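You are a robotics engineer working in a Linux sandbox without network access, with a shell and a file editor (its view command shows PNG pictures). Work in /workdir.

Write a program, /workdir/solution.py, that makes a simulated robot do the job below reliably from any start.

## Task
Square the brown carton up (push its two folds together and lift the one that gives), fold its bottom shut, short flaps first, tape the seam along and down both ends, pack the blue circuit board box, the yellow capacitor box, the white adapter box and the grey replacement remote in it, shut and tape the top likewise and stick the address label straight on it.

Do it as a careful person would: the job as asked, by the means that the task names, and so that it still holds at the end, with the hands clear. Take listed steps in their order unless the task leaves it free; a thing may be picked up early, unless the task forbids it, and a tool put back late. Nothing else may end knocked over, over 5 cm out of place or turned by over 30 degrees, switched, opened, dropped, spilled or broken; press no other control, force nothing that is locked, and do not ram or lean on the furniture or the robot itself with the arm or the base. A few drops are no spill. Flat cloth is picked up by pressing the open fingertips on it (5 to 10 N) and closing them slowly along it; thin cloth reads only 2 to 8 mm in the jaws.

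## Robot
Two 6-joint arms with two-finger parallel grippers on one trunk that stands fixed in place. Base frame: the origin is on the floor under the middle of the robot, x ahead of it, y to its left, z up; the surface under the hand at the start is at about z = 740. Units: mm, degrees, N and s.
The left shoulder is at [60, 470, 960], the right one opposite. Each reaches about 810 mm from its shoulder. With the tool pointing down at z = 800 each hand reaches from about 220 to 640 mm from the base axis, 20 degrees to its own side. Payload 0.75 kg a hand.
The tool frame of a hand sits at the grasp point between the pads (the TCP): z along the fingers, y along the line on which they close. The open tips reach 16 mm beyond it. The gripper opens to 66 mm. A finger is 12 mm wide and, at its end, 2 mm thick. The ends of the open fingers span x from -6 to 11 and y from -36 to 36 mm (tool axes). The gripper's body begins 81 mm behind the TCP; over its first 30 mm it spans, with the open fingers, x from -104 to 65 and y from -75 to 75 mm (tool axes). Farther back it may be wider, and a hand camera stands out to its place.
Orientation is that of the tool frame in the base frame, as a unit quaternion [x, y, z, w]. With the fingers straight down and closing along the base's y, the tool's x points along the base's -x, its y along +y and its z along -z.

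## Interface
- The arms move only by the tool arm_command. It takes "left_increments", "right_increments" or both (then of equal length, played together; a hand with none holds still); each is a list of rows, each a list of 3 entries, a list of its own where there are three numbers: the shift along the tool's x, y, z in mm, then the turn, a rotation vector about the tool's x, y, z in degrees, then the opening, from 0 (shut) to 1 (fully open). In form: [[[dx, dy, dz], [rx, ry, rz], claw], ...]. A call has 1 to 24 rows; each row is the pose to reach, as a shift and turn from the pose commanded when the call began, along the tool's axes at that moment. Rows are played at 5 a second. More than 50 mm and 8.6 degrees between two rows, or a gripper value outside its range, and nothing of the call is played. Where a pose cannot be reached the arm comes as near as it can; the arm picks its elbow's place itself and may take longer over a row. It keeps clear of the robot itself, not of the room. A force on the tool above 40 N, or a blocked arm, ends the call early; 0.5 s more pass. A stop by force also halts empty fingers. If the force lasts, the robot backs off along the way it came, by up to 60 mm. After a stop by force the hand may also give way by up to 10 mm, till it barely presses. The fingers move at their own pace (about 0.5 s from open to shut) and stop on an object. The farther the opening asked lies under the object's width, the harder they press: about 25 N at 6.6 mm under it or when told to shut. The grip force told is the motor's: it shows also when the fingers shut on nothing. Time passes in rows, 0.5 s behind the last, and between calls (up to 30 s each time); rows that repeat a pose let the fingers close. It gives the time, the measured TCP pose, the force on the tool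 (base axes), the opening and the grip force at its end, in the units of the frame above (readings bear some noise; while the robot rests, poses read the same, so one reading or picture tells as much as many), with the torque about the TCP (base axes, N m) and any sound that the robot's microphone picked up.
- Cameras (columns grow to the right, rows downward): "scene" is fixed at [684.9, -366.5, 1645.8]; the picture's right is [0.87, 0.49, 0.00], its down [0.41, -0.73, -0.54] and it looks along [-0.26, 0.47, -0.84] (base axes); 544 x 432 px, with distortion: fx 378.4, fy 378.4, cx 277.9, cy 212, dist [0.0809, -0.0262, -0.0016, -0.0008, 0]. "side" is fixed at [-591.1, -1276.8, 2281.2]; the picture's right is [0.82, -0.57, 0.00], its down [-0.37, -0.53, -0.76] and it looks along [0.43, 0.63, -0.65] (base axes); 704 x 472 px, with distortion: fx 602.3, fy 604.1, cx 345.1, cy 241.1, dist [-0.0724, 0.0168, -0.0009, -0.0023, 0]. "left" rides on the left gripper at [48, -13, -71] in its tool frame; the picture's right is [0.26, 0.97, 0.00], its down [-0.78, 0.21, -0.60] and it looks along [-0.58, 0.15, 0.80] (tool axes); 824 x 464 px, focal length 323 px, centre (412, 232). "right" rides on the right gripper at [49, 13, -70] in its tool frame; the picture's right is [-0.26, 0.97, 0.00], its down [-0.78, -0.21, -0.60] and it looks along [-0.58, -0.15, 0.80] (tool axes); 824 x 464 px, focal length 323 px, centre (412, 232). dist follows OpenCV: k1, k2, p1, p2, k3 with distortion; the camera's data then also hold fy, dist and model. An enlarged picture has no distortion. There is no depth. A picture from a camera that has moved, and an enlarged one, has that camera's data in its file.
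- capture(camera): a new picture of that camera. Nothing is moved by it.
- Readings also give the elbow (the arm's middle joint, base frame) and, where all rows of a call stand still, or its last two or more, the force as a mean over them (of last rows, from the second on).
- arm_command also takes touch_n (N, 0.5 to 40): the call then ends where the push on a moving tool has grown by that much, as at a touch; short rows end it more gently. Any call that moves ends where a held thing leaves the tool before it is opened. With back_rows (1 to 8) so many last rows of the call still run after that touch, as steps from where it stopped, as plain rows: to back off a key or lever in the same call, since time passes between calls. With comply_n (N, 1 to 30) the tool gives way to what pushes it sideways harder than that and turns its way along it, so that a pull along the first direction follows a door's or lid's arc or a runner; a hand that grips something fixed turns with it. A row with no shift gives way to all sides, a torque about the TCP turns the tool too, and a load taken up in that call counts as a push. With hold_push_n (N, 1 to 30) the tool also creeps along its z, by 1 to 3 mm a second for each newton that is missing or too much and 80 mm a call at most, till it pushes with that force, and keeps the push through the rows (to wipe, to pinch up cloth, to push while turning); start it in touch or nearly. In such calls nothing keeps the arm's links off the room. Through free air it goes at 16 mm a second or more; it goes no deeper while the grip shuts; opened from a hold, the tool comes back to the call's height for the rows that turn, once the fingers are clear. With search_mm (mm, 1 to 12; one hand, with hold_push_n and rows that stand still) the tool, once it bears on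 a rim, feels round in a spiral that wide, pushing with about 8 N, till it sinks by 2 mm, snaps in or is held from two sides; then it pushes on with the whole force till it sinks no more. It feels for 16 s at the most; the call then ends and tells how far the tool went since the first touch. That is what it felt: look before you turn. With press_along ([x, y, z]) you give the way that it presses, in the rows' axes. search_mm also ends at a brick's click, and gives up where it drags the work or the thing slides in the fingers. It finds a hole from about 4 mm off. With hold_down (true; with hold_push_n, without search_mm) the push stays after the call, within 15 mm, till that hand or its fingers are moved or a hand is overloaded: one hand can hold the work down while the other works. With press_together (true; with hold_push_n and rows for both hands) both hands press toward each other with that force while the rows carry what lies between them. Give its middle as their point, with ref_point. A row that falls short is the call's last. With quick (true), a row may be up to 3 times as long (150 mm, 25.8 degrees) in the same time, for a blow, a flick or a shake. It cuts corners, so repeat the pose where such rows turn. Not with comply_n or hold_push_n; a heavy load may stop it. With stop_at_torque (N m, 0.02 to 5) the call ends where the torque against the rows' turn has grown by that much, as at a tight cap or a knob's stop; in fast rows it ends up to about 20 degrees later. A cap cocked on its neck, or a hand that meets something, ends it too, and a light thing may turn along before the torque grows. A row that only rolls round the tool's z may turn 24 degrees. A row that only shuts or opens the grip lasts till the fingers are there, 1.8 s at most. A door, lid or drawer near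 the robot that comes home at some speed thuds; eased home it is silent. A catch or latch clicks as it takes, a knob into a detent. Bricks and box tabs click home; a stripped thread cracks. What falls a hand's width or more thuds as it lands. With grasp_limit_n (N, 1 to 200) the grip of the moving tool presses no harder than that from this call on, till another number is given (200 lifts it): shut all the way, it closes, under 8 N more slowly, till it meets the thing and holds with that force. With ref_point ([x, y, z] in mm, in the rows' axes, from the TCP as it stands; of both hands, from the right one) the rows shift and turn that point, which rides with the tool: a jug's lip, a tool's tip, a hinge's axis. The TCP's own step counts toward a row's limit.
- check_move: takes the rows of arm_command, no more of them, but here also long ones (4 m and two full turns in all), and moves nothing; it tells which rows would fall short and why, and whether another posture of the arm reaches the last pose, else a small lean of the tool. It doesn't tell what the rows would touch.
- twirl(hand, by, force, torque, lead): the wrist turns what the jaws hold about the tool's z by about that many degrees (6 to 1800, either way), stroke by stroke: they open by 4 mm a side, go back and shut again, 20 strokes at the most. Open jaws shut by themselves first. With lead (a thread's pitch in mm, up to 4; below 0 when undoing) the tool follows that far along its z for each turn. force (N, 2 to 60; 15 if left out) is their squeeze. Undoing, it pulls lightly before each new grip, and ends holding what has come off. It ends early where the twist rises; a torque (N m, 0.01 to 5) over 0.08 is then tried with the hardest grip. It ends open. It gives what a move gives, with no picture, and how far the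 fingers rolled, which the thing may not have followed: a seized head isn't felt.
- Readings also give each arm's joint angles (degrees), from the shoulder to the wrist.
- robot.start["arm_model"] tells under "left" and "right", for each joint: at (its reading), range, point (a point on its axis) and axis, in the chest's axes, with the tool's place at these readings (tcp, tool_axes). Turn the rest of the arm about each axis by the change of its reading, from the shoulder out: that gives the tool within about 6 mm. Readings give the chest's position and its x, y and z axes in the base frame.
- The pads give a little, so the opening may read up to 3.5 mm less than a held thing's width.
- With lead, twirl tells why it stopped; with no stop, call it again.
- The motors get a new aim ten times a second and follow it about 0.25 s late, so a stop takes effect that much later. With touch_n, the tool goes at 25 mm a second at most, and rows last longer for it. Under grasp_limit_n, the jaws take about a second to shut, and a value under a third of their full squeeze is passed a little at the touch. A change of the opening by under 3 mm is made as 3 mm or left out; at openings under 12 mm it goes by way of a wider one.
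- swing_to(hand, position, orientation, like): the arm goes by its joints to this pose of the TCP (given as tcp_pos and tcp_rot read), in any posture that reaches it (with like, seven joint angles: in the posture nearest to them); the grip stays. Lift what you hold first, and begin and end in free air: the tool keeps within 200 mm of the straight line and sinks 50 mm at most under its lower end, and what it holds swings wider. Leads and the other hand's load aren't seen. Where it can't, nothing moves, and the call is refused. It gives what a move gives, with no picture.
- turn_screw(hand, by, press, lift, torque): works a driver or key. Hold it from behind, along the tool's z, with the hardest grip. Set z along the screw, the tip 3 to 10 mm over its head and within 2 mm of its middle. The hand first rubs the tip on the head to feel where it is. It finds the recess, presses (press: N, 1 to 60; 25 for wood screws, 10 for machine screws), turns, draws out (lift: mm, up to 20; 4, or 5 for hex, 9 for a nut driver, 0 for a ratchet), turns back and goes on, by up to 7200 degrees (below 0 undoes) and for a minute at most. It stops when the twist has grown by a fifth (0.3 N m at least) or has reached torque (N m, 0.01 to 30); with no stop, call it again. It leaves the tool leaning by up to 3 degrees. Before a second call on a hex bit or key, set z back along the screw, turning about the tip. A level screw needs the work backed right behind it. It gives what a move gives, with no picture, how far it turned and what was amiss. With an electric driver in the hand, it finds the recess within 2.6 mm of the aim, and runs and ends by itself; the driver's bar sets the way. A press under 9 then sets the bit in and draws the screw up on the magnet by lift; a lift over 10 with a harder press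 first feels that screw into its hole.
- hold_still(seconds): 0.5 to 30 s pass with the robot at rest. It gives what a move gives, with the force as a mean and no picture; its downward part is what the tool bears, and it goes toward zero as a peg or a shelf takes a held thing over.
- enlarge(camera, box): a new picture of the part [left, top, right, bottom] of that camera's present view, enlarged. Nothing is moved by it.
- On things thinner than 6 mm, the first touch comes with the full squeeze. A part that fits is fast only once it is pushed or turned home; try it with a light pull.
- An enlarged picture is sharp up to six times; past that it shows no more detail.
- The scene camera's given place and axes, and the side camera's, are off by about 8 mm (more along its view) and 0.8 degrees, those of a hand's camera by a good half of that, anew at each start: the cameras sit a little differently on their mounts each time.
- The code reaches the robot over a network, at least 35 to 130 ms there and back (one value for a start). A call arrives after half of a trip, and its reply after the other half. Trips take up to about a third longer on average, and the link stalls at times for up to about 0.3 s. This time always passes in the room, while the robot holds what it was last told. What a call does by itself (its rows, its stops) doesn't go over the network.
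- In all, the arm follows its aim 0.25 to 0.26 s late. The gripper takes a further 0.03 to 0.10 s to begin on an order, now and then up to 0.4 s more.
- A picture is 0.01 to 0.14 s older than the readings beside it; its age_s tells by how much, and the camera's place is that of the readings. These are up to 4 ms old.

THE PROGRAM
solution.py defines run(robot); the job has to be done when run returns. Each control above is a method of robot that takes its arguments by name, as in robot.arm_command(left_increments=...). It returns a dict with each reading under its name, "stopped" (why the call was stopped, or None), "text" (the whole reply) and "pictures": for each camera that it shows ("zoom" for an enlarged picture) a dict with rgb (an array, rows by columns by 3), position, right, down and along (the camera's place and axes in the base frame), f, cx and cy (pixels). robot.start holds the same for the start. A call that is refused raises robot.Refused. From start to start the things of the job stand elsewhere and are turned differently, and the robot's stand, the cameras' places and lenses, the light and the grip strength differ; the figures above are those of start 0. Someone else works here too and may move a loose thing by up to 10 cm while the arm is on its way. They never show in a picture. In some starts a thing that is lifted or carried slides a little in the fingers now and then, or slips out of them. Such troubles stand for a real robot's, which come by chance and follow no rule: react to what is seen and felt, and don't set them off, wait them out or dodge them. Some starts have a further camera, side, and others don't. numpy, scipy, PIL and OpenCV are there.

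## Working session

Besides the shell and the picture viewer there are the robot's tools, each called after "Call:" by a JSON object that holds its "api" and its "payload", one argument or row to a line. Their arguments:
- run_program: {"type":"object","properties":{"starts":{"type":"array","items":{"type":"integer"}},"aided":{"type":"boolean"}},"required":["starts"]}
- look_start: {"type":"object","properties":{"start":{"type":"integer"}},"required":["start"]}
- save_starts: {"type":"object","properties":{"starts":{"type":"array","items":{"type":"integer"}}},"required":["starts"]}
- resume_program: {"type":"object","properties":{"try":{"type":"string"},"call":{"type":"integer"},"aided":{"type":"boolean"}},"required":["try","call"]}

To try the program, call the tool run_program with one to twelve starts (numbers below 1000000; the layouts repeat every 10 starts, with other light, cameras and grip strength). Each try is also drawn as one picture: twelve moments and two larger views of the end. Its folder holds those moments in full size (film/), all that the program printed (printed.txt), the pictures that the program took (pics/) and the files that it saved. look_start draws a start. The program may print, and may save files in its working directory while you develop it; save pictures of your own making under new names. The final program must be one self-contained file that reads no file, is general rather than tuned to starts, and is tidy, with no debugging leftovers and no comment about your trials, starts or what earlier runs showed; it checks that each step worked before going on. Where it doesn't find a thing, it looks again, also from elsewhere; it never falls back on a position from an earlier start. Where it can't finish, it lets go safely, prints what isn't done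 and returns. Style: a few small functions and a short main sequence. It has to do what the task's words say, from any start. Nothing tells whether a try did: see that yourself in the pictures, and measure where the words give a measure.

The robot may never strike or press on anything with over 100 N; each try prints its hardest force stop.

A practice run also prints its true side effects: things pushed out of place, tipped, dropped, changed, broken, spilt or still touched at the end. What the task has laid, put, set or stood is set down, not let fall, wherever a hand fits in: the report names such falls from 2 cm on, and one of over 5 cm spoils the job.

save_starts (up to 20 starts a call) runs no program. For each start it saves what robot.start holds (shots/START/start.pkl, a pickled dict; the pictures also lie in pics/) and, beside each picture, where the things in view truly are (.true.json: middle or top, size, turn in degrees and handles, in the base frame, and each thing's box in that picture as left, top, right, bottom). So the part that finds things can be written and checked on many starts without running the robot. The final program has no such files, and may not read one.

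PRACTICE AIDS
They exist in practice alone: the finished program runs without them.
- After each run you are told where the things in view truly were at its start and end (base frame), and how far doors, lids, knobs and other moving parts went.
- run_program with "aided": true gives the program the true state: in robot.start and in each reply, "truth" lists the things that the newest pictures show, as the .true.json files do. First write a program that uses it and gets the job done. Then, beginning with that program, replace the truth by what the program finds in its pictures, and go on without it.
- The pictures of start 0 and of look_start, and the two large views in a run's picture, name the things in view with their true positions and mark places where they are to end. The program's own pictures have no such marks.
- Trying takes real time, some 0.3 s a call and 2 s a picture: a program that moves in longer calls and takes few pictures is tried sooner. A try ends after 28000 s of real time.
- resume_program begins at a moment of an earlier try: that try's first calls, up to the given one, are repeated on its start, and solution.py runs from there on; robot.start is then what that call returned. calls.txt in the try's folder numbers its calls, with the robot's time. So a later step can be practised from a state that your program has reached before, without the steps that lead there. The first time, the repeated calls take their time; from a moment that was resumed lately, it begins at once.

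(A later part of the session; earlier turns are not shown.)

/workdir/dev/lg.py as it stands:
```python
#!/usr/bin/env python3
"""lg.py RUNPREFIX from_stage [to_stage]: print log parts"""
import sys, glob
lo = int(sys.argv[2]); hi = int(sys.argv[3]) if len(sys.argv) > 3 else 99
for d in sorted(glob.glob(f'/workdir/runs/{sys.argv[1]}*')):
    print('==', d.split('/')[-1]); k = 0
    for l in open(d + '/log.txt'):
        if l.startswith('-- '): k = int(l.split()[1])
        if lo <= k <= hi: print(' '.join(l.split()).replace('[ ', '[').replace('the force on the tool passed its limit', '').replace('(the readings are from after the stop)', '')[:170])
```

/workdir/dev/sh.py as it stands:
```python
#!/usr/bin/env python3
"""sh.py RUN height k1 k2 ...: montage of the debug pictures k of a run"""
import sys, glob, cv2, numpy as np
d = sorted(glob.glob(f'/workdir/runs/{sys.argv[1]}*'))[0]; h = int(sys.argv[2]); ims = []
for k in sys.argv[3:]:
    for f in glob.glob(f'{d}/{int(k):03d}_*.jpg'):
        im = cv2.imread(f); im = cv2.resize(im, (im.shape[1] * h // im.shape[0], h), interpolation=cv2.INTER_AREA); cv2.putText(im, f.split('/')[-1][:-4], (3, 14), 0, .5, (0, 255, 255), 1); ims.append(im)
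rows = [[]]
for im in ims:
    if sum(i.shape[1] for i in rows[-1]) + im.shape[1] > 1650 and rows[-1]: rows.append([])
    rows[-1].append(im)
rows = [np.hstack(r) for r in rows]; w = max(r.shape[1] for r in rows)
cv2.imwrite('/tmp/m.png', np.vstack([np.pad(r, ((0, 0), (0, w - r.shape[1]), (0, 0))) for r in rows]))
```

View /tmp/m.png

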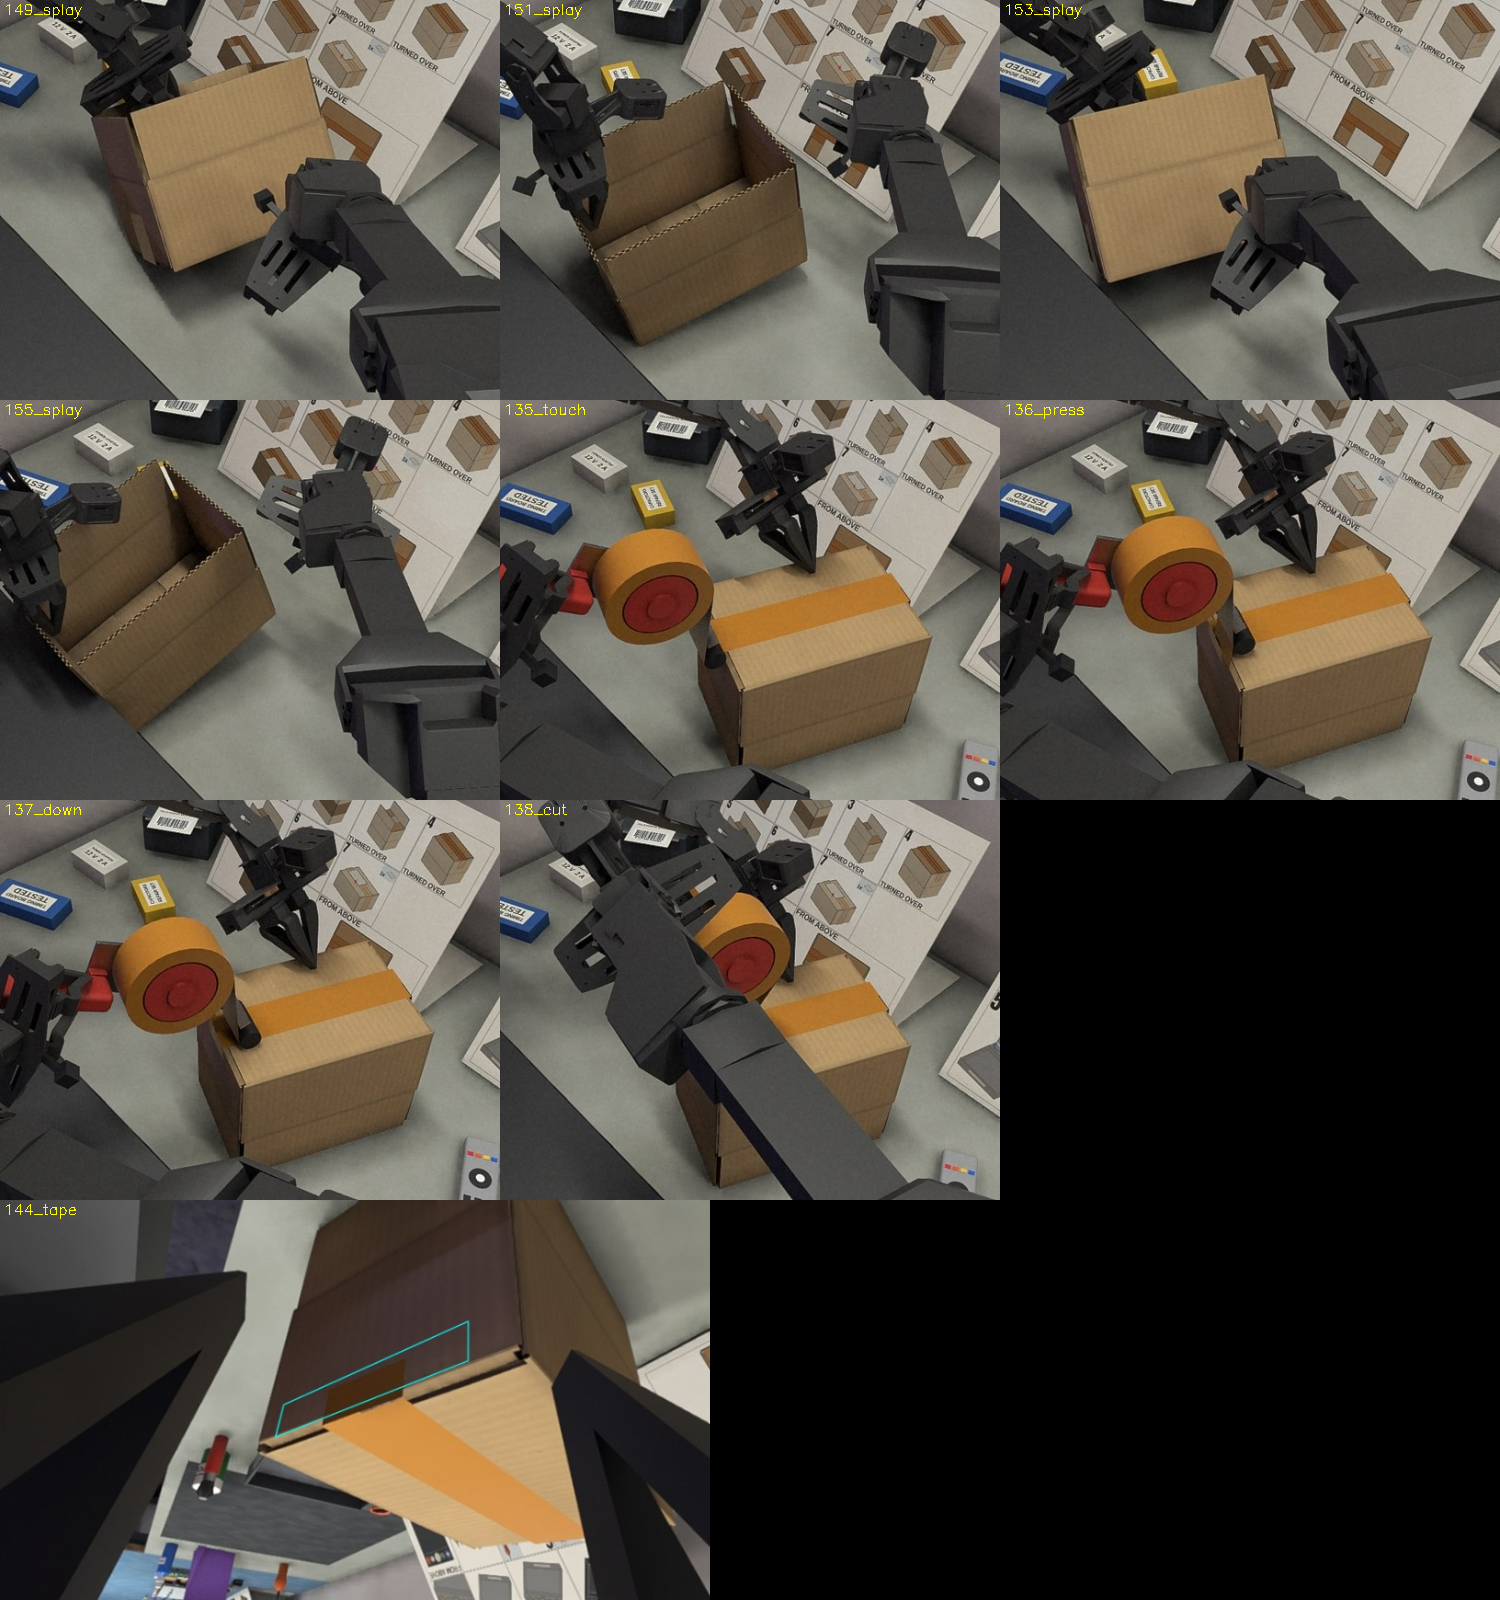

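```bash
cd /workdir/dev; ./lg.py 068 0 1 | cut -c1-150 | head -90; ls
```

```text
== 068_start0
-- 0 calibrate
calibration 15849 0.13 2539 4659
1 156s lying [392.4 137. 743.6 109. 1.9] q0.94 3 | c[383 173 742]y-71t0 w2
-- 1 clear_gun_away
2 156s gun [469.4 -122.5 796.3 -6.6] q0.91 2 |
3 187s gun [469.4 -123.9 795.6 -6.6] q0.94 2 | red ta[474 -123 769]y-7.0t0
4 195s lift r:e[1 1 -2]F[5 6 -10]w22 ROLLER[416 20 -30] lean73 tilt82 yaw140 red ta[475 -123 790]y-7.0t8 w2
5 202s held [-194. 33.7 -2.9 -1.4 6.6 0.2] q0.98 1 | red ta[25 -179 967]y21.0t6
6 208s laid l:e[-4 1 8]F[0 0 0]w66 red ta[27 -179 863]y20.0t1 w2
7 213s gun [22.1 -179.3 886.5 20.6] q0.92 2 | red ta[26 -179 862]y20.0t0
== 068_start1
-- 0 calibrate
calibration 11845 0.16 1779 2724
1 148s lying [438.4 219.9 738.4 106.7 2.3] q0.99 3 | c[434 219 742]y-74t0 w2
-- 1 clear_gun_away
2 148s gun [502.3 -147. 798.9 10.7] q0.92 2 |
3 179s gun [501.1 -149.8 800.3 11.1] q0.94 2 | red ta[497 -148 769]y11.0t0
4 188s lift r:e[-2 -2 -5]F[5 5 -11]w22 ROLLER[432 22 -8] lean80 tilt89 yaw133 red ta[497 -149 794]y12.0t1 w2
5 194s held [-197.3 32.4 -3.7 -1.7 0.6 -0.1] q0.85 1 | red ta[20 -178 971]y21.0t2
TXT 200.7 right hand out of reach, approached as far as the arm can: row 13 (row 13: the arm would meet the robot's body; short by 4.0 mm an
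6 201s laid l:e[-3 2 9]F[0 0 0]w66 red ta[18 -180 862]y21.0t0 w2
7 205s gun [21.2 -180. 892.3 20.9] q0.87 2 | red ta[18 -180 862]y21.0t0
== 068_start3
-- 0 calibrate
calibration 18276 0.17 3477 4324
1 150s lying [426.3 210. 739.4 96.9 2.2] q0.98 3 | c[421 206 742]y-83t0 w2
-- 1 clear_gun_away
2 150s gun [472.8 -149.7 800.3 0.5] q0.91 2 |
3 185s gun [472.3 -149.9 798.2 0.7] q0.94 2 | red ta[466 -152 769]y0.0t0
4 193s lift r:e[0 0 -6]F[4 6 -11]w22 ROLLER[426 63 -6] lean83 tilt89 yaw132 red ta[467 -152 796]y1.0t1 w2
5 199s held [-193.6 34.1 -7.8 1.6 0.4 0.2] q0.88 1 | red ta[18 -181 974]y21.0t2
6 206s laid l:e[-3 2 9]F[0 1 0]w66 red ta[17 -181 861]y20.0t0 w2
7 210s gun [21. -179.5 889.5 20.8] q0.87 2 | red ta[17 -181 862]y20.0t0
== 068_start4
-- 0 calibrate
calibration 18145 0.18 2413 4294
1 149s lying [354.7 131.9 746.6 96.7 1.9] q0.82 3 | c[346 217 742]y-85t0 w2
-- 1 clear_gun_away
2 149s gun [415.1 -115. 792.9 -6.2] q0.89 2 |
3 181s gun [416.6 -112.8 789. -5.8] q0.71 2 | red ta[414 -108 769]y-6.0t0
4 190s lift r:e[2 -2 -7]F[5 7 -10]w22 ROLLER[406 95 -6] lean90 tilt90 yaw-134 red ta[414 -110 794]y-5.0t0 w2
5 196s held [-192.6 33.1 -2.4 -1. 0.3 0.8] q0.98 1 | red ta[16 -178 977]y22.0t1
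6 202s laid l:e[-3 2 9]F[1 0 0]w66 red ta[18 -180 866]y22.0t1 w2
7 207s gun [19.1 -182.7 884.3 21.7] q0.89 1 | red ta[18 -181 862]y22.0t0
== 068_start5
-- 0 calibrate
calibration 16902 0.2 2030 4026
1 155s lying [493.7 206.4 735.3 93.6 1.7] q0.98 3 | c[492 212 742]y-87t0 w2
-- 1 clear_gun_away
2 155s gun [466.2 -115. 799.6 10. ] q0.93 2 |
3 188s gun [494.4 -63.7 799.2 264.2] q0.65 2 | red ta[462 -117 769]y9.0t0
RAISE the right hand cannot reach [400. -122. 969.] ['travel', 'go', 'move', 'plan', 'order']
clear_gun_away: the right hand cannot reach [400. -122. 969.]
WITHDRAW 194.3
4 194s mishap r:e[-16 -25 21]F[-8 -10 -4]w66 blue c[491 545 753]y180.0t0 yellow[353 436 755]y43.0t0 white [509 401 757]y-34.0t0 grey r[486 -249 749]y-
RAISE the right hand cannot reach [365. -155. 1037.] ['shift', 'go', 'move', 'plan', 'order']
WITHDRAW FAILED Trouble('the right hand cannot reach [365. -155. 1037.]')
WITHDRAW 196.1
5 196s mishap r:e[-1 -15 -25]F[3 5 -1]w66 blue c[491 545 753]y180.0t0 yellow[353 436 755]y43.0t0 white [509 401 757]y-34.0t0 grey r[486 -249 749]y-179
RAISE the right hand cannot reach [365. -155. 1037.] ['shift', 'go', 'move', 'plan', 'order']
WITHDRAW FAILED Trouble('the right hand cannot reach [365. -155. 1037.]')
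WITHDRAW 197.8
6 198s mishap r:e[-1 -15 -23]F[2 3 -1]w66 blue c[491 545 753]y180.0t0 yellow[353 436 755]y43.0t0 white [509 401 757]y-34.0t0 grey r[486 -249 749]y-179
RAISE the right hand cannot reach [365. -155. 1038.] ['shift', 'go', 'move', 'plan', 'order']
WITHDRAW FAILED Trouble('the right hand cannot reach [365. -155. 1038.]')
RAISE the right hand cannot reach [400. -122. 969.] ['travel', 'go', 'move', 'plan', 'order']
clear_gun_away: the right hand cannot reach [400. -122. 969.]
WITHDRAW 200.8
7 201s mishap r:e[-17 -25 22]F[-1 -1 1]w66 blue c[491 545 753]y180.0t0 yellow[353 436 755]y43.0t0 white [509 401 757]y-34.0t0 grey r[486 -249 749]y-17
RAISE the right hand cannot reach [364. -155. 1038.] ['shift', 'go', 'move', 'plan', 'order']
WITHDRAW FAILED Trouble('the right hand cannot reach [364. -155. 1038.]')
WITHDRAW 202.5
8 202s mishap r:e[-1 -15 -24]F[4 5 -2]w66 blue c[491 545 753]y180.0t0 yellow[353 436 755]y43.0t0 white [509 401 757]y-34.0t0 grey r[486 -249 749]y-179
RAISE the right hand cannot reach [364. -155. 1039.] ['shift', 'go', 'move', 'plan', 'order']
WITHDRAW FAILED Trouble('the right hand cannot reach [364. -155. 1039.]')
WITHDRAW 204.3
9 204s mishap r:e[-2 -14 -24]F[4 6 -1]w66 blue c[491 545 753]y180.0t0 yellow[353 436 755]y43.0t0 white [509 401 757]y-34.0t0 grey r[486 -249 749]y-179
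RAISE the right hand cannot reach [363. -155. 1039.] ['shift', 'go', 'move', 'plan', 'order']
WITHDRAW FAILED Trouble('the right hand cannot reach [363. -155. 1039.]')
RAISE the right hand cannot reach [400. -122. 969.] ['travel', 'go', 'move', 'plan', 'order']
clear_gun_away: the right hand cannot reach [400. -122. 969.]
WITHDRAW 207.3
10 207s mishap r:e[-16 -26 21]F[-2 -2 0]w66 blue c[491 545 753]y180.0t0 yellow[353 436 755]y43.0t0 white [509 401 757]y-34.0t0 grey r[486 -249 749]y-1
RAISE the right hand cannot reach [365. -156. 1037.] ['shift', 'go', 'move', 'plan', 'order']
WITHDRAW FAILED Trouble('the right hand cannot reach [365. -156. 1037.]')
WITHDRAW 209.0
11 209s mishap r:e[-1 -15 -24]F[5 6 -2]w66 blue c[491 545 753]y180.0t0 yellow[353 436 755]y43.0t0 white [509 401 757]y-34.0t0 grey r[486 -249 749]y-17
RAISE the right hand cannot reach [365. -156. 1037.] ['shift', 'go', 'move', 'plan', 'order']
WITHDRAW FAILED Trouble('the right hand cannot reach [365. -156. 1037.]')
ana1.py
ana2.py
ba.py
ba2.py
ba3.py
c1.py
cal.py
cal2.py
cal3.py
cal4.py
cal5.py
crop.py
dbg.py
des.py
dry.py
dry2.py
e1.py
e10.py
e11.py
e12.py
e13.py
e2.py
e3.py
e4.py
e5.py
e6.py
e7.py
e8.py
e9.py
ed.py
fakes.py
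g1.py
g2.py
g3.py
g4.py
gunfit.py
gunfit2.py
lay.py
lg.py
lib.py
lib1.py
mk.py
mk.sh
mk2.py
mont.py
off.py
off2.py
raw.py
s1.py
s2.py
sh.py
src
src_067
steps.py
vis.py
x1.py
x2.py
x3.py
zm.py
```

```bash
cd /workdir/dev; ./lg.py 068_start0 7 | grep -v "heard: rip" | cut -c1-135 | sed -e 's/ l:e\[[^]]*\]F\[[^]]*\]w[0-9]* r:e/ r:e/' -e 's/\(bb\|fb\|lb\|rb\)\(90\|89\) *//g' | head -190
```

```text
== 068_start0
-- 7 tape
30 662s box [406.2 -61.7 -25. 91.5 86.8 93.9 58. 57.8] q0.97 3 | c[378 -130 866]y-25t90 fb53 bb53 w90 lb87 
31 677s straddle l:e[-1 4 -9]F[-2 -3 22]w45 c[377 -131 866]y-24t90 w90 
32 688s gun [21.6 -179.6 887.2 20.6] q0.91 2 | red ta[26 -179 862]y20.0t0
33 696s lift l:e[0 4 -10]F[-2 -1 20]w45 ROLLER[-165 -198 -54] lean80 tilt83 yaw146 c[377 -131 866]y-24t90 w90 red ta[27 -179 885]y
34 706s held [-191.4 32.3 -3.5 -0.6 6.3 -0.4] q0.97 1 | red ta[336 -363 1047]y-115.0t55
35 711s held [-192.4 31.9 -1.9 0.2 6.1 0.1] q0.98 1 | red ta[554 -129 1067]y-15.0t93
36 714s near r:e[1 0 0]F[-10 -7 -9]w22 ROLLER[143 1 -51] lean12 tilt-1 yaw-1 c[377 -131 866]y-24t90 w90 b
37 721s far r:e[-4 6 7]F[13 6 2]w23 ROLLER[117 8 3] lean21 tilt-2 yaw-2 c[377 -131 866]y-24t90 w90 f
38 728s along r:e[-1 -2 -1]F[6 7 9]w22 ROLLER[36 -2 7] lean25 tilt0 yaw-1 c[377 -131 866]y-24t90 lb91 w90 
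39 728s held [-195.6 32. -2.3 -0.1 6.4 1.4] q0.98 1 | red ta[426 -73 1080]y-25.0t90
40 752s held [-196.8 31. -2.4 0.6 5.3 -0.7] q0.99 1 | red ta[205 33 1065]y-24.0t91
41 756s edge r:e[0 -1 -1]F[-3 12 -4]w22 ROLLER[-128 7 -12] lean56 tilt-0 yaw1 c[377 -131 866]y-24t90 w90 r
42 758s touch r:e[-4 1 -1]F[-4 14 -4]w22 ROLLER[-124 6 -16] lean55 tilt-0 yaw1 c[377 -131 866]y-24t90 w90 r
43 759s press r:e[-1 -1 2]F[-6 1 -3]w24 ROLLER[-125 7 -18] lean54 tilt-1 yaw-2 c[380 -133 866]y-23t90 w90 
44 762s down r:e[-1 0 3]F[-7 3 0]w24 ROLLER[-124 8 -43] lean55 tilt-1 yaw-2 c[380 -133 866]y-23t90 w90 rb9
45 769s cut r:e[-1 -2 2]F[-3 2 -6]w23 ROLLER[-138 7 -47] lean15 tilt-1 yaw-0 c[380 -133 866]y-23t90 w90 rb
46 784s held [-198.3 32.8 -3.8 -1.8 7.6 -3.5] q0.98 1 | red ta[29 -181 966]y18.0t6
47 791s laid l:e[3 -1 8]F[3 -2 -2]w0 c[379 -131 866]y-23t90 red ta[28 -183 862]y18.0t0 rb91 w90 
48 795s gun [23.6 -183.3 886.5 18.8] q0.89 2 | red ta[28 -183 862]y18.0t0
49 811s box [406.2 -61.9 -23.8 91.5 95.8 91.5 98.9 91.5] q0.95 3 | c[379 -131 866]y-23t90 w90 
tape [7.4 11.6 16.6 19.9]
50 811s tape [0.] q0.00 1 |
tape [20.9 21.2 21.5 21.9]
51 817s tape [0.] q0.00 1 |
tape [11.7 12.4 13. 14.5]
52 823s tape [0.] q0.00 1 |
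-- 8 turn_over
53 833s box [406.1 -61.7 -23.6 91.1 90.5 93.9 100.1 93.2] q0.95 3 | c[379 -131 866]y-23t90 rb91 w90 
54 872s over r:e[1 -1 -1]F[-5 -14 -4]w66 c[368 -47 916]y160t92 w90 
-- 9 open_top
55 890s box [389. 25.1 -20.2 91.6 5.5 1.6 2. 4.1] q0.96 3 | c[367 -47 792]y160t90 w90 
56 920s splay r:e[1 4 12]F[0 1 9]w0 c[366 -44 792]y160t90 bt-84 ft-77 w90 
57 945s box [387.8 27.6 -20.1 91.6 4.5 0.7 -39.9 -38.5] q0.96 3 | c[365 -45 792]y160t90 bt-41 ft-37 w90 
58 967s splay r:e[4 -1 12]F[-10 -9 3]w0 c[361 -42 792]y160t90 rt-61 lt-56 w90 bt-41 ft-37
59 986s box [384.8 30.2 -19.9 91.3 -26. -28.6 -39.9 -37.9] q0.95 3 | c[363 -42 792]y160t90 rt-28 lt-26 ft-37 bt-41 w90 b
-- 10 see_feeder
60 994s label_r200 [594.8 455.5 818.3 4.8] q0.92 1 | addres[603 457 815]y-85.0t0 label [629 460 777]y-85.0t0
61 999s label_r60 [597.2 456.4 817.6 4.8] q0.90 1 | addres[603 457 815]y-85.0t0 label [629 460 777]y-85.0t0
-- 11 pack
62 1007s box [384.8 30.4 -20.1 91.5 -25.5 -28.3 -40. -38.4] q0.95 3 | c[363 -42 792]y160t90 bt-41 w90 lt-26 ft-37 rt-28
63 1015s blue box_r200 [413. 530. 773.5 0.5] q0.70 1 | blue c[421 536 753]y1.0t0
64 1021s blue box_r110 [415.4 534.9 768.9 0.7] q0.78 1 | blue c[421 536 753]y1.0t0
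65 1025s blue box_r110 [416. 534.4 766.7 0.7] q0.76 1 | blue c[421 536 753]y1.0t0
66 1035s grasp l:e[-1 -1 0]F[-4 0 6]w55 blue c[421 533 753]y1.0t0 bt-41 w90
67 1038s blue box_r25 [419.4 525. 840.9 0.8] q0.58 1 | blue c[421 525 831]y1.0t0
68 1061s down l:e[0 -1 2]F[1 0 4]w55 c[363 -42 792]y160t90 blue c[387 31 761]y-110.0t6 yellow[404 434 755]y-85.0t0 white [517 406 757]y
short 0.48
-- 12 pack
69 1069s box [384.6 29.8 -19.9 91.1 -26.4 -28.7 -40.1 -38.2] q0.86 3 | c[363 -43 792]y160t90 w90 bt-41 ft-37 rt-28 
70 1078s yellow box_r200 [397.2 432.4 775.3 94.7] q0.69 1 | yellow[404 434 755]y-85.0t0
71 1086s yellow box_r110 [400. 436.2 772.6 275. ] q0.77 1 | yellow[404 434 755]y-85.0t0
72 1090s yellow box_r110 [400.7 436.3 770.7 95. ] q0.76 1 | yellow[404 434 755]y-85.0t0
73 1100s grasp l:e[-2 1 1]F[0 0 7]w48 c[363 -43 792]y160t90 yellow[401 434 755]y-85.0t0 bt-41 w90 rt-28
74 1103s yellow box_r25 [398.2 434.6 845. 94.9] q0.72 1 | yellow[401 434 833]y-85.0t0
75 1122s down l:e[3 2 3]F[2 -1 4]w48 c[363 -43 792]y160t90 blue c[386 31 757]y-110.0t0 yellow[455 7 770]y-110.0t20 white [517 406 757]y
short 0.72
-- 13 pack
76 1132s box [384.4 30.1 -20. 91.6 -26.6 -28. -39.9 -38.4] q0.84 3 | c[363 -43 792]y160t90 w90 lt-26 bt-41 ft-37 rt
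77 1140s white box_r200 [598.1 455.9 774.1 95.6] q0.48 1 | white [517 406 757]y-98.0t0
78 1149s white box_r110 [641. 411.2 772.9 6.3] q0.47 1 | white [517 406 757]y-98.0t0
79 1159s white box_r200 [513.2 404.9 771.9 261.7] q0.79 1 | white [517 406 757]y-98.0t0
80 1168s white box_r110 [514.1 404.8 770.6 261.6] q0.72 1 | white [517 406 757]y-98.0t0
81 1172s white box_r110 [513.9 404.8 770.9 261.5] q0.69 1 | white [517 406 757]y-98.0t0
82 1181s grasp l:e[0 -3 1]F[-4 1 4]w53 c[363 -43 792]y160t90 white [516 406 757]y-99.0t0 bt-41 
83 1185s white box_r25 [488.5 357.1 847.8 337.7] q0.43 1 | white [495 409 829]y-99.0t1
84 1205s down l:e[1 -3 4]F[1 1 9]w53 c[363 -43 792]y160t90 blue c[386 31 757]y-110.0t0 yellow[457 7 762]y-109.0t0 white [321 56 775]y-1
short 2.01
-- 14 pack
85 1214s box [384.7 29.9 -19.7 91.2 -25.6 -28.7 -40. -38.3] q0.77 3 | c[363 -43 792]y160t90 w90 rt-28 ft-37 bt-41 l
86 1226s remote_r200 [380.8 -310. 757. 186.2] q0.55 1 | grey r[389 -308 749]y-174.0t0
87 1231s remote_r110 [380.6 -310. 757.3 186.1] q0.74 1 | grey r[389 -308 749]y-174.0t0
88 1236s remote_r110 [380.6 -309.8 756.8 186.1] q0.74 1 | grey r[389 -308 749]y-174.0t0
89 1246s grasp l:e[0 0 7]F[2 0 0]w66 grey r[389 -308 749]y-174.0t0 ft-37 bt-41 w90 lt-26 rt-28
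90 1250s remote_r25 [379.1 -310.4 835.6 186.3] q0.42 1 | grey r[387 -309 828]y-174.0t0
91 1266s down r:e[3 0 2]F[2 3 5]w41 c[363 -43 792]y160t90 blue c[386 31 757]y-110.0t0 yellow[457 7 762]y-109.0t0 white [320 57 764]y-11
short -0.34
-- 15 fold_ends
92 1282s box [385. 29.8 -20.2 91.2 -26.2 -29.3 -40. -38.5] q0.74 3 | c[363 -43 792]y160t90 w90 ft-37 bt-41 lt-26 rt
93 1319s box [402.8 -61.2 -25.6 91.5 -26.3 -30.5 -39.3 -38.6] q0.79 3 | c[374 -132 792]y155t90 bt-41 w90 lt-26 rt-28 ft-37 fb
94 1342s ends r:e[1 -2 -3]F[-4 0 5]w0 c[374 -131 792]y155t90 rt120 lt117 w90 bt-41 ft-37 
-- 16 fold_sides
95 1451s box [402.3 -60.8 -26.1 91.6 72.7 71.9 -39.3 -38. ] q0.89 3 | c[373 -131 792]y155t90 rt72 lt74 w90 bt-41 ft-37 f
96 1472s wedge r:e[-1 -5 -9]F[-3 -5 2]w63 c[375 -128 792]y155t90 bt-41 lt106 rt104 w90 ft-37 
97 1476s l68 r:e[-2 1 -8]F[-3 -5 1]w62 c[375 -123 792]y155t90 bt83 lt105 rt102 w90 ft-37 
98 1488s both r:e[-3 1 -5]F[-5 -3 10]w0 c[375 -123 792]y155t90 bt90 ft90 rt90 w90 lt90 
-- 17 tape
99 1532s box [403.2 -53.9 -24.7 92. 94. 85.6 56.4 56.4] q0.95 3 | c[375 -123 792]y155t90 bt53 ft53 rt88 lt88 w90 
100 1546s straddle l:e[1 7 -8]F[-2 0 19]w46 c[375 -123 792]y155t90 rt90 w90 bt89 ft90 lt90 
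101 1557s gun [23.1 -183.5 887.1 18.8] q0.93 2 | red ta[27 -183 862]y18.0t0
102 1566s lift l:e[0 7 -8]F[-1 0 22]w46 ROLLER[-155 -215 21] lean80 tilt83 yaw145 c[375 -123 792]y155t90 rt90 w90 red ta[26 -182 886]y1
103 1575s held [-192. 32.5 -3. 0. 5.9 -0.6] q0.98 1 | red ta[336 -363 1045]y-115.0t56
104 1580s held [-194.4 32.3 -0.6 0.6 7.3 -0.1] q0.98 1 | red ta[556 -118 993]y-9.0t94
105 1583s near r:e[0 1 -1]F[-4 -3 -4]w22 ROLLER[139 2 -52] lean12 tilt-0 yaw3 c[375 -123 792]y155t90 rt90 w90 
106 1590s far r:e[-4 9 9]F[12 7 1]w23 ROLLER[112 13 6] lean21 tilt-2 yaw-0 c[375 -123 792]y155t90 rt90 w90 bt90
107 1597s along r:e[0 1 0]F[7 7 6]w22 ROLLER[29 1 7] lean24 tilt-0 yaw1 c[375 -123 792]y155t90 rt90 w90 bt90 f
108 1597s held [-196.6 32.3 -1.4 0.4 7. 0.8] q0.98 1 | red ta[423 -62 1006]y-24.0t90
109 1621s held [-197.7 30.4 -1.1 0.9 7. -0.8] q0.99 1 | red ta[205 43 994]y-23.0t92
110 1625s edge r:e[-1 0 -2]F[-2 10 -6]w22 ROLLER[-132 -1 -15] lean57 tilt1 yaw2 c[375 -123 792]y155t90 bt90 w90
111 1627s touch r:e[-4 1 -4]F[-5 11 -6]w22 ROLLER[-127 -2 -19] lean56 tilt1 yaw2 c[375 -123 792]y155t90 bt90 w9
112 1628s press r:e[-2 0 -2]F[-6 -4 -3]w24 ROLLER[-126 0 -21] lean55 tilt-0 yaw1 c[375 -123 792]y155t90 bt90 w9
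113 1630s down r:e[-3 0 0]F[-9 6 0]w24 ROLLER[-127 -2 -47] lean55 tilt0 yaw0 c[375 -123 792]y155t90 bt90 w90 lt
TXT 1635.9 heard: snap
114 1638s cut r:e[-2 0 1]F[-2 9 -3]w23 ROLLER[-141 -1 -49] lean15 tilt-0 yaw1 c[375 -123 792]y155t90 bt90 w89 l
115 1653s held [-203.5 33.8 -0.3 -1.7 8.3 0. ] q0.98 1 | red ta[32 -177 959]y21.0t8
116 1660s laid l:e[2 0 5]F[4 -3 -2]w0 c[375 -123 792]y156t90 bt90 red ta[23 -180 862]y20.0t1 lt90 ft90 w89 rt90 
117 1664s gun [18.5 -180.2 886.5 20.7] q0.85 2 | red ta[23 -180 862]y20.0t0
118 1680s box [403.1 -53.1 -25. 91.8 92. 90.9 95.4 95.4] q0.94 3 | c[375 -123 792]y156t90 bt90 w89 ft90 lt90 rt90
tape [6.4 10.5 16.2 19.7]
119 1680s tape [0.] q0.00 1 |
tape [17.9 19. 19.7 20.5]
120 1687s tape [0.] q0.00 1 |
tape [12.5 12.7 13.3 14. ]
121 1693s tape [0.] q0.00 1 |
-- 18 return_gun
122 1704s box [402.9 -53.4 -25. 91.7 93. 90.8 95.6 94.3] q0.94 3 | c[375 -123 792]y156t90 lt90 w89 ft90 bt90 rt90
123 1745s box [449.9 122.2 0.4 90.1 91.4 95.3 91.4 90.6] q0.93 3 | c[453 46 792]y-180t90 bt90 w89 lt90 ft90 rt90
124 1757s gun [17.8 -180.5 886.8 20.7] q0.93 2 | red ta[23 -180 862]y20.0t0
125 1766s lift l:e[0 -1 11]F[2 -1 0]w66 ROLLER[-282 -298 16] lean81 tilt82 yaw109 c[453 46 792]y-180t90 red ta[22 -180 885]y21.0t8 bt90
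126 1773s held [-194.6 32.8 -3.7 0.2 4.4 -0.5] q0.98 1 | red ta[475 -118 882]y-6.0t8
127 1778s laid r:e[0 -1 2]F[-5 -8 10]w22 c[453 46 792]y-180t90 red ta[475 -126 769]y-7.0t0 ft90 w89 rt90 lt90 bt90
128 1783s gun [471.3 -126.1 794.2 -6.6] q0.95 2 | red ta[475 -126 769]y-7.0t0
-- 19 stick_label
129 1792s box [449.7 121.2 -1.2 91.2 87.4 92.5 92.5 95.4] q0.93 3 | c[453 46 792]y-180t90 bt90 w89 lt90 ft90 rt90
130 1800s label_r200 [594.4 455.7 818.5 4.8] q0.92 1 | addres[603 457 815]y-85.0t0 label [629 460 777]y-85.0t0
131 1805s label_r60 [597.3 456.2 817.7 4.8] q0.90 1 | addres[603 457 815]y-85.0t0 label [629 460 777]y-85.0t0
132 1821s pinch l:e[0 -2 -1]F[-13 -1 7]w3 c[453 46 792]y-180t90 addres[606 458 817]y-84.0t0 label [630 459 777]y-85.0t0 w89 bt90 l
STOP 1824.1 stopped in row 8 (left hand): the held thing left the tool; the commanded pose is now the measured one
RAISE stopped in row 8 (left hand): the held thing left the tool ['_run_code', 'stick_label', 'take_label', 'go', 'move']
stick_label: stopped in row 8 (left hand): the held thing left the tool
WITHDRAW 1824.1
133 1824s mishap l:e[0 0 0]F[0 0 1]w0 c[453 46 792]y-180t90 blue c[450 123 756]y-90.0t0 yellow[524 124 762]y-89.0t0 white [379 124 764]
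134 1840s box [450. 121.8 -0.6 90.8 93.3 96.5 93. 91. ] q0.93 3 | c[453 46 792]y-180t90 w89 bt90 lt90 rt90 ft90
135 1848s label_r200 [535.5 447.7 809.7 189.1] q0.67 1 | addres[541 451 783]y-85.0t49 label [630 459 777]y-85.0t0
136 1853s label_r60 [540.8 449.3 803. 7.9] q0.62 1 | addres[541 451 783]y-85.0t49 label [630 459 777]y-85.0t0
137 1869s pinch l:e[1 1 0]F[-4 0 2]w0 c[453 46 792]y-180t90 addres[541 451 783]y-85.0t49 label [630 459 777]y-85.0t0 w89 bt90 lt90
138 1876s off l:e[0 1 -2]F[0 -1 -5]w0 c[453 46 792]y-180t90 addres[541 451 783]y-85.0t49 w89 bt90 label [630 459 777]y-85.0t0 rt90 
139 1887s laid l:e[-1 -1 -3]F[-1 1 -5]w0 c[453 46 792]y-180t90 addres[541 451 783]y-85.0t49 rt90 ft90 bt90 w89 lt90 
140 1887s label_r40 [441.9 58.3 847.6 21.6] q0.39 1 | addres[541 451 783]y-85.0t49
141 1906s out r:e[0 -1 -2]F[-1 -3 12]w0 c[453 46 792]y-180t90 addres[541 451 783]y-85.0t49 ft90 rt90 lt90 w89 
142 1944s label_r60 [457.1 46.9 849. 333.9] q0.32 1 | addres[541 451 783]y-85.0t49
143 1952s box [449.9 121.7 -0.4 90.7 91.3 94.9 91.5 92.8] q0.94 3 | c[453 46 792]y-180t90 bt90 rt90 w89 lt90 ft90 
144 1960s label_r200 [535.9 447.6 808.9 189.2] q0.67 1 | addres[541 451 783]y-85.0t49 label [630 459 777]y-85.0t0
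145 1965s label_r60 [540.8 449.5 803. 188.1] q0.62 1 | addres[541 451 783]y-85.0t49 label [630 459 777]y-85.0t0
146 1981s pinch l:e[1 -1 2]F[-3 0 2]w0 c[453 46 792]y-180t90 addres[541 451 783]y-85.0t49 label [630 459 777]y-85.0t0 w89 bt90 lt9
147 1988s off l:e[-1 0 -1]F[0 0 -4]w0 c[453 46 792]y-180t90 addres[541 451 783]y-85.0t49 w89 bt90 label [630 459 777]y-85.0t0 rt90 
148 1998s laid l:e[0 -1 0]F[-2 1 -5]w0 c[453 46 792]y-180t90 addres[541 451 783]y-85.0t49 rt90 ft90 bt90 w89 lt90 
149 1998s label_r40 [442.5 58.7 847.6 20.9] q0.38 1 | addres[541 451 783]y-85.0t49
150 2017s out r:e[-1 -2 -2]F[1 -1 13]w0 c[453 46 792]y-180t90 addres[541 451 783]y-85.0t49 ft90 rt90 lt90 w89 
151 2054s label_r60 [458.2 45.6 849.5 332.2] q0.32 1 | addres[541 451 783]y-85.0t49
152 2062s box [450.1 120.8 -0.6 90.9 92.9 89.3 96.2 92.4] q0.94 3 | c[454 46 792]y-180t90 bt90 rt90 w89 lt90 ft90 
153 2070s label_r200 [535.7 447.6 809. 189.3] q0.67 1 | addres[541 451 783]y-85.0t49 label [630 459 777]y-85.0t0
154 2075s label_r60 [540.4 449.3 803.2 7.6] q0.62 1 | addres[541 451 783]y-85.0t49 label [630 459 777]y-85.0t0
155 2091s pinch l:e[2 3 0]F[-5 0 4]w0 c[454 46 792]y-180t90 addres[541 451 783]y-85.0t49 label [630 459 777]y-85.0t0 w89 bt90 lt90
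156 2098s off l:e[0 1 -2]F[0 0 -4]w0 c[454 46 792]y-180t90 addres[541 451 783]y-85.0t49 w89 bt90 label [630 459 777]y-85.0t0 rt90 
157 2108s laid l:e[2 0 3]F[-1 1 -4]w0 c[454 46 792]y-180t90 addres[541 451 783]y-85.0t49 rt90 ft90 bt90 w89 lt90 
158 2108s label_r40 [445.5 58.3 847.6 21.9] q0.37 1 | addres[541 451 783]y-85.0t49
159 2126s out r:e[0 -1 -1]F[-2 -2 13]w0 c[454 46 792]y-180t90 addres[541 451 783]y-85.0t49 ft90 rt90 lt90 w89 b
160 2164s label_r60 [406.8 71.7 848.9 322.5] q0.31 1 | addres[541 451 783]y-85.0t49
RAISE the label does not get onto the carton ['_run_module_as_main', '_run_code', 'stick_label', 'tries']
stick_label: the label does not get onto the carton
WITHDRAW 2171.1
161 2171s mishap l:e[-1 0 6]F[7 -1 3]w66 c[454 46 792]y-180t90 blue c[450 122 756]y-90.0t0 yellow[524 124 762]y-89.0t0 white [379 124 7
162 2182s box [450.4 121.9 -0.4 90.8 93. 92.7 92.6 96.4] q0.94 3 | c[454 46 792]y-180t90 bt90 rt90 w89 lt90 ft90 
163 2190s label_r200 [535.7 447.6 809.4 189.5] q0.67 1 | addres[541 451 783]y-85.0t49 label [630 459 777]y-85.0t0
164 2195s label_r60 [540.1 449. 803.4 7.8] q0.62 1 | addres[541 451 783]y-85.0t49 label [630 459 777]y-85.0t0
165 2210s pinch l:e[1 -1 -2]F[-4 -1 2]w0 c[454 46 792]y-180t90 addres[541 451 783]y-85.0t49 label [630 459 777]y-85.0t0 w89 bt90 l
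166 2217s off l:e[2 0 -3]F[2 0 -5]w0 c[454 46 792]y-180t90 addres[541 451 783]y-85.0t49 w89 bt90 label [630 459 777]y-85.0t0 rt90 
167 2227s laid l:e[0 0 2]F[-1 1 -4]w0 c[454 46 792]y-180t90 addres[541 451 783]y-85.0t49 rt90 ft90 bt90 w89 lt90 
168 2227s label_r40 [443.7 59.1 847.7 20.9] q0.38 1 | addres[541 451 783]y-85.0t49
169 2246s out r:e[0 -1 -1]F[1 -1 12]w0 c[454 46 792]y-180t90 addres[541 451 783]y-85.0t49 ft90 rt90 lt90 w89 b
170 2283s label_r60 [458. 46. 849.2 333.9] q0.32 1 | addres[541 451 783]y-85.0t49
171 2291s box [450.6 121.1 -0.2 91. 88.3 92. 91.1 93.9] q0.93 3 | c[454 45 792]y-180t90 bt90 rt90 w89 lt90 ft90 
172 2299s label_r200 [535.8 447.6 809.3 189.1] q0.67 1 | addres[541 451 783]y-85.0t49 label [630 459 777]y-85.0t0
173 2304s label_r60 [570.6 454.1 806.4 190.5] q0.60 1 | addres[541 451 783]y-85.0t49 label [630 459 777]y-85.0t0
174 2308s label_r200 [531.3 446.6 807.3 8.7] q0.72 1 | addres[541 451 783]y-85.0t49 label [630 459 777]y-85.0t0
175 2313s label_r60 [540.6 449.3 803.6 7.6] q0.63 1 | addres[541 451 783]y-85.0t49 label [630 459 777]y-85.0t0
176 2328s pinch l:e[2 -1 -1]F[-4 0 2]w0 c[454 45 792]y-180t90 addres[541 451 783]y-85.0t49 label [630 459 777]y-85.0t0 w89 bt90 lt
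177 2335s off l:e[0 -1 -2]F[1 1 -4]w0 c[454 45 792]y-180t90 addres[541 451 783]y-85.0t49 w89 bt90 label [630 459 777]y-85.0t0 rt90 
178 2346s laid l:e[1 -1 1]F[-1 0 -4]w0 c[454 45 792]y-180t90 addres[541 451 783]y-85.0t49 rt90 ft90 bt90 w89 lt90 
179 2346s label_r40 [446.6 58.7 847.8 20.8] q0.38 1 | addres[541 451 783]y-85.0t49
180 2365s out r:e[2 -3 -2]F[1 0 13]w0 c[454 45 792]y-180t90 addres[541 451 783]y-85.0t49 ft90 rt90 lt90 w89 bt9
181 2403s label_r60 [458.9 44.8 849.8 332.3] q0.32 1 | addres[541 451 783]y-85.0t49
182 2410s box [450.5 121.4 -0.2 90.7 94. 89.9 95.9 92.4] q0.94 3 | c[454 45 792]y-180t90 bt90 rt90 w89 lt90 ft90 
183 2418s label_r200 [535.1 447.5 809.9 189.1] q0.67 1 | addres[541 451 783]y-85.0t49 label [630 459 777]y-85.0t0
184 2423s label_r60 [539.8 449.3 803.9 7.7] q0.62 1 | addres[541 451 783]y-85.0t49 label [630 459 777]y-85.0t0
185 2439s pinch l:e[1 1 0]F[-4 0 3]w0 c[454 45 792]y-180t90 addres[541 451 783]y-85.0t49 label [630 459 777]y-85.0t0 w89 bt90 lt90
186 2445s off l:e[-1 1 -3]F[1 0 -4]w0 c[454 45 792]y-180t90 addres[541 451 783]y-85.0t49 w89 bt90 label [630 459 777]y-85.0t0 rt90 
187 2456s laid l:e[-1 0 -2]F[-2 1 -4]w0 c[454 45 792]y-180t90 addres[541 451 783]y-85.0t49 rt90 ft90 bt90 w89 lt90 
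```

```bash
cd /workdir/dev; ./sh.py 068_start0 450 131 132 133 136; grep -n "" ../runs/068_start0/calls.txt | awk -F: '{print $2}' | awk '$0 ~ /18[012][0-9]\./' | cut -c1-150 | head -30; ls ../runs/068_start0 | grep -v "^[0-9]" ; ls ../runs/052* ../runs/053* -d
```

```text
838 1804.2 s arm_command
839 1805.0 s arm_command
840 1805.2 s enlarge
841 1812.2 s arm_command
842 1814.7 s arm_command
843 1815.6 s arm_command
844 1816.4 s arm_command
845 1817.2 s arm_command
846 1819.3 s arm_command
847 1821.3 s arm_command
848 1821.4 s enlarge
849 1824.1 s arm_command
850 1824.2 s enlarge
851 1825.9 s arm_command
852 1827.3 s arm_command
853 1829.0 s arm_command
calls.txt
film
film.png
log.txt
marks.pkl
pics
printed.txt
solution.py
../runs/052_start3
../runs/053_start3
```

View /tmp/m.png

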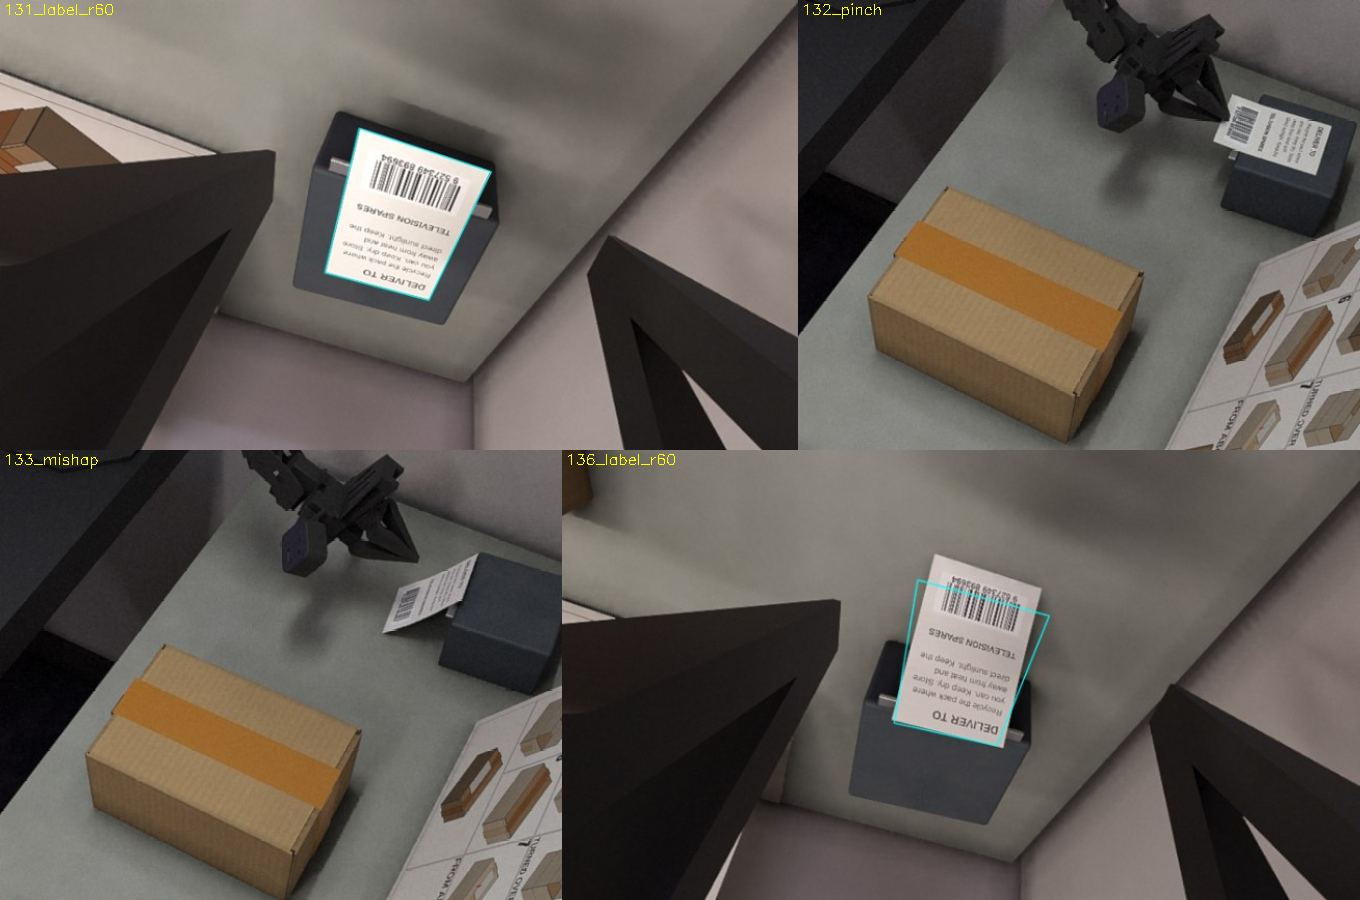

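```bash
cd /workdir/dev
cat off2.py ed.py; nproc; cat fakes.py | head -40
```

```text
import glob, pickle, sys
src = ''.join(open(f).read() for f in sorted(glob.glob('/workdir/dev/src/*.py'))); exec(src)
np.set_printoptions(precision=2, suppress=True, linewidth=200)
def load(run, k):
    f = glob.glob(sorted(glob.glob(f'/workdir/runs/{run}*'))[0] + f'/{k:03d}_*.pkl')[0]; return loadf(f)
def loadf(f):
    tag, v, ws, truth = pickle.load(open(f, 'rb')); views = []
    for w in ws: x = View.__new__(View); x.__dict__.update(w); views.append(x)
    return tag, v, views, truth
def seen(*a): pass
def edit(p, *pairs):
    p = '/workdir/dev/' + p; s = open(p).read()
    for a, b in pairs:
        assert s.count(a) == 1, (p, a, s.count(a))
        s = s.replace(a, b)
    open(p, 'w').write(s)
def between(p, a, b, new):
    p = '/workdir/dev/' + p; s = open(p).read(); i = s.index(a); j = s.index(b, i) if b else len(s)
    open(p, 'w').write(s[:i] + new + s[j:])
2
FAKE_WIDTH = {'left': 3, 'right': 22}
def fake():
    G = globals(); lying = [(452, 243, 97, 2), (452, 243, 97, 2), (440, 130, 75, 2), (440, 130, 75, 33), (440, 130, 108, 33), (440, 35, 90, 90)]; fits = [0.5]; splays = [(0, 0, 0, 0), (0, 0, -40, -40), SPLAYED]
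    def calibrate(bot): rest(bot)
    def see_lying(bot, *a, **k): v = lying.pop(0) if len(lying) > 1 else lying[0]; return vec(v[0], v[1], TABLE), heading(v[2]), v[3], TABLE
    def see_gun(bot, middle, s):
        t = TAP.truth['red tape gun']; R = turn(Z * t['yaw'])
        return PARKING if middle[0] < 190 else (vec(t['centre']) - R @ (GUN_MIDDLE * (1, 1, 0)), R)
    def feel_gun(bot): bot.grip = GRIP[0], turn(Y * -17) @ GRIP[1]; bot.arm['right'].lever = -GRIP[0] @ bot.grip[1]
    def fit_box(bot, flaps): return Box(bot.place, bot.rim, vec(splays.pop(0) if flaps[1] == -15 or flaps[2] == -15 else flaps), fits.pop() if fits else .95)
    def find(view, thing, around, radius, ignore=None):
        t = [t for n, t in TAP.truth.items() if thing.name.split()[0] in n and 'feeder' not in n][0]; FAKE_WIDTH[thing.side] = thing.marks[0][3]
        if radius < 30 or thing is STUCK_LABEL: return around, 0, .9
        return vec(*t['centre'][:2], thing.top), t['yaw'] + 90 * (thing is LABEL), .9
    def take(bot, f=take_gun): FAKE_WIDTH['right'] = 22; f(bot)
    def shows_tape(view, *a): assert view; return True
    G.update(find=find, take_gun=take, shows_tape=shows_tape)
    G.update(see_lying=see_lying, see_gun=see_gun, feel_gun=feel_gun, fit_box=fit_box); STAGES[0] = (calibrate,)
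    if 'fake2' in G: fake2()
```

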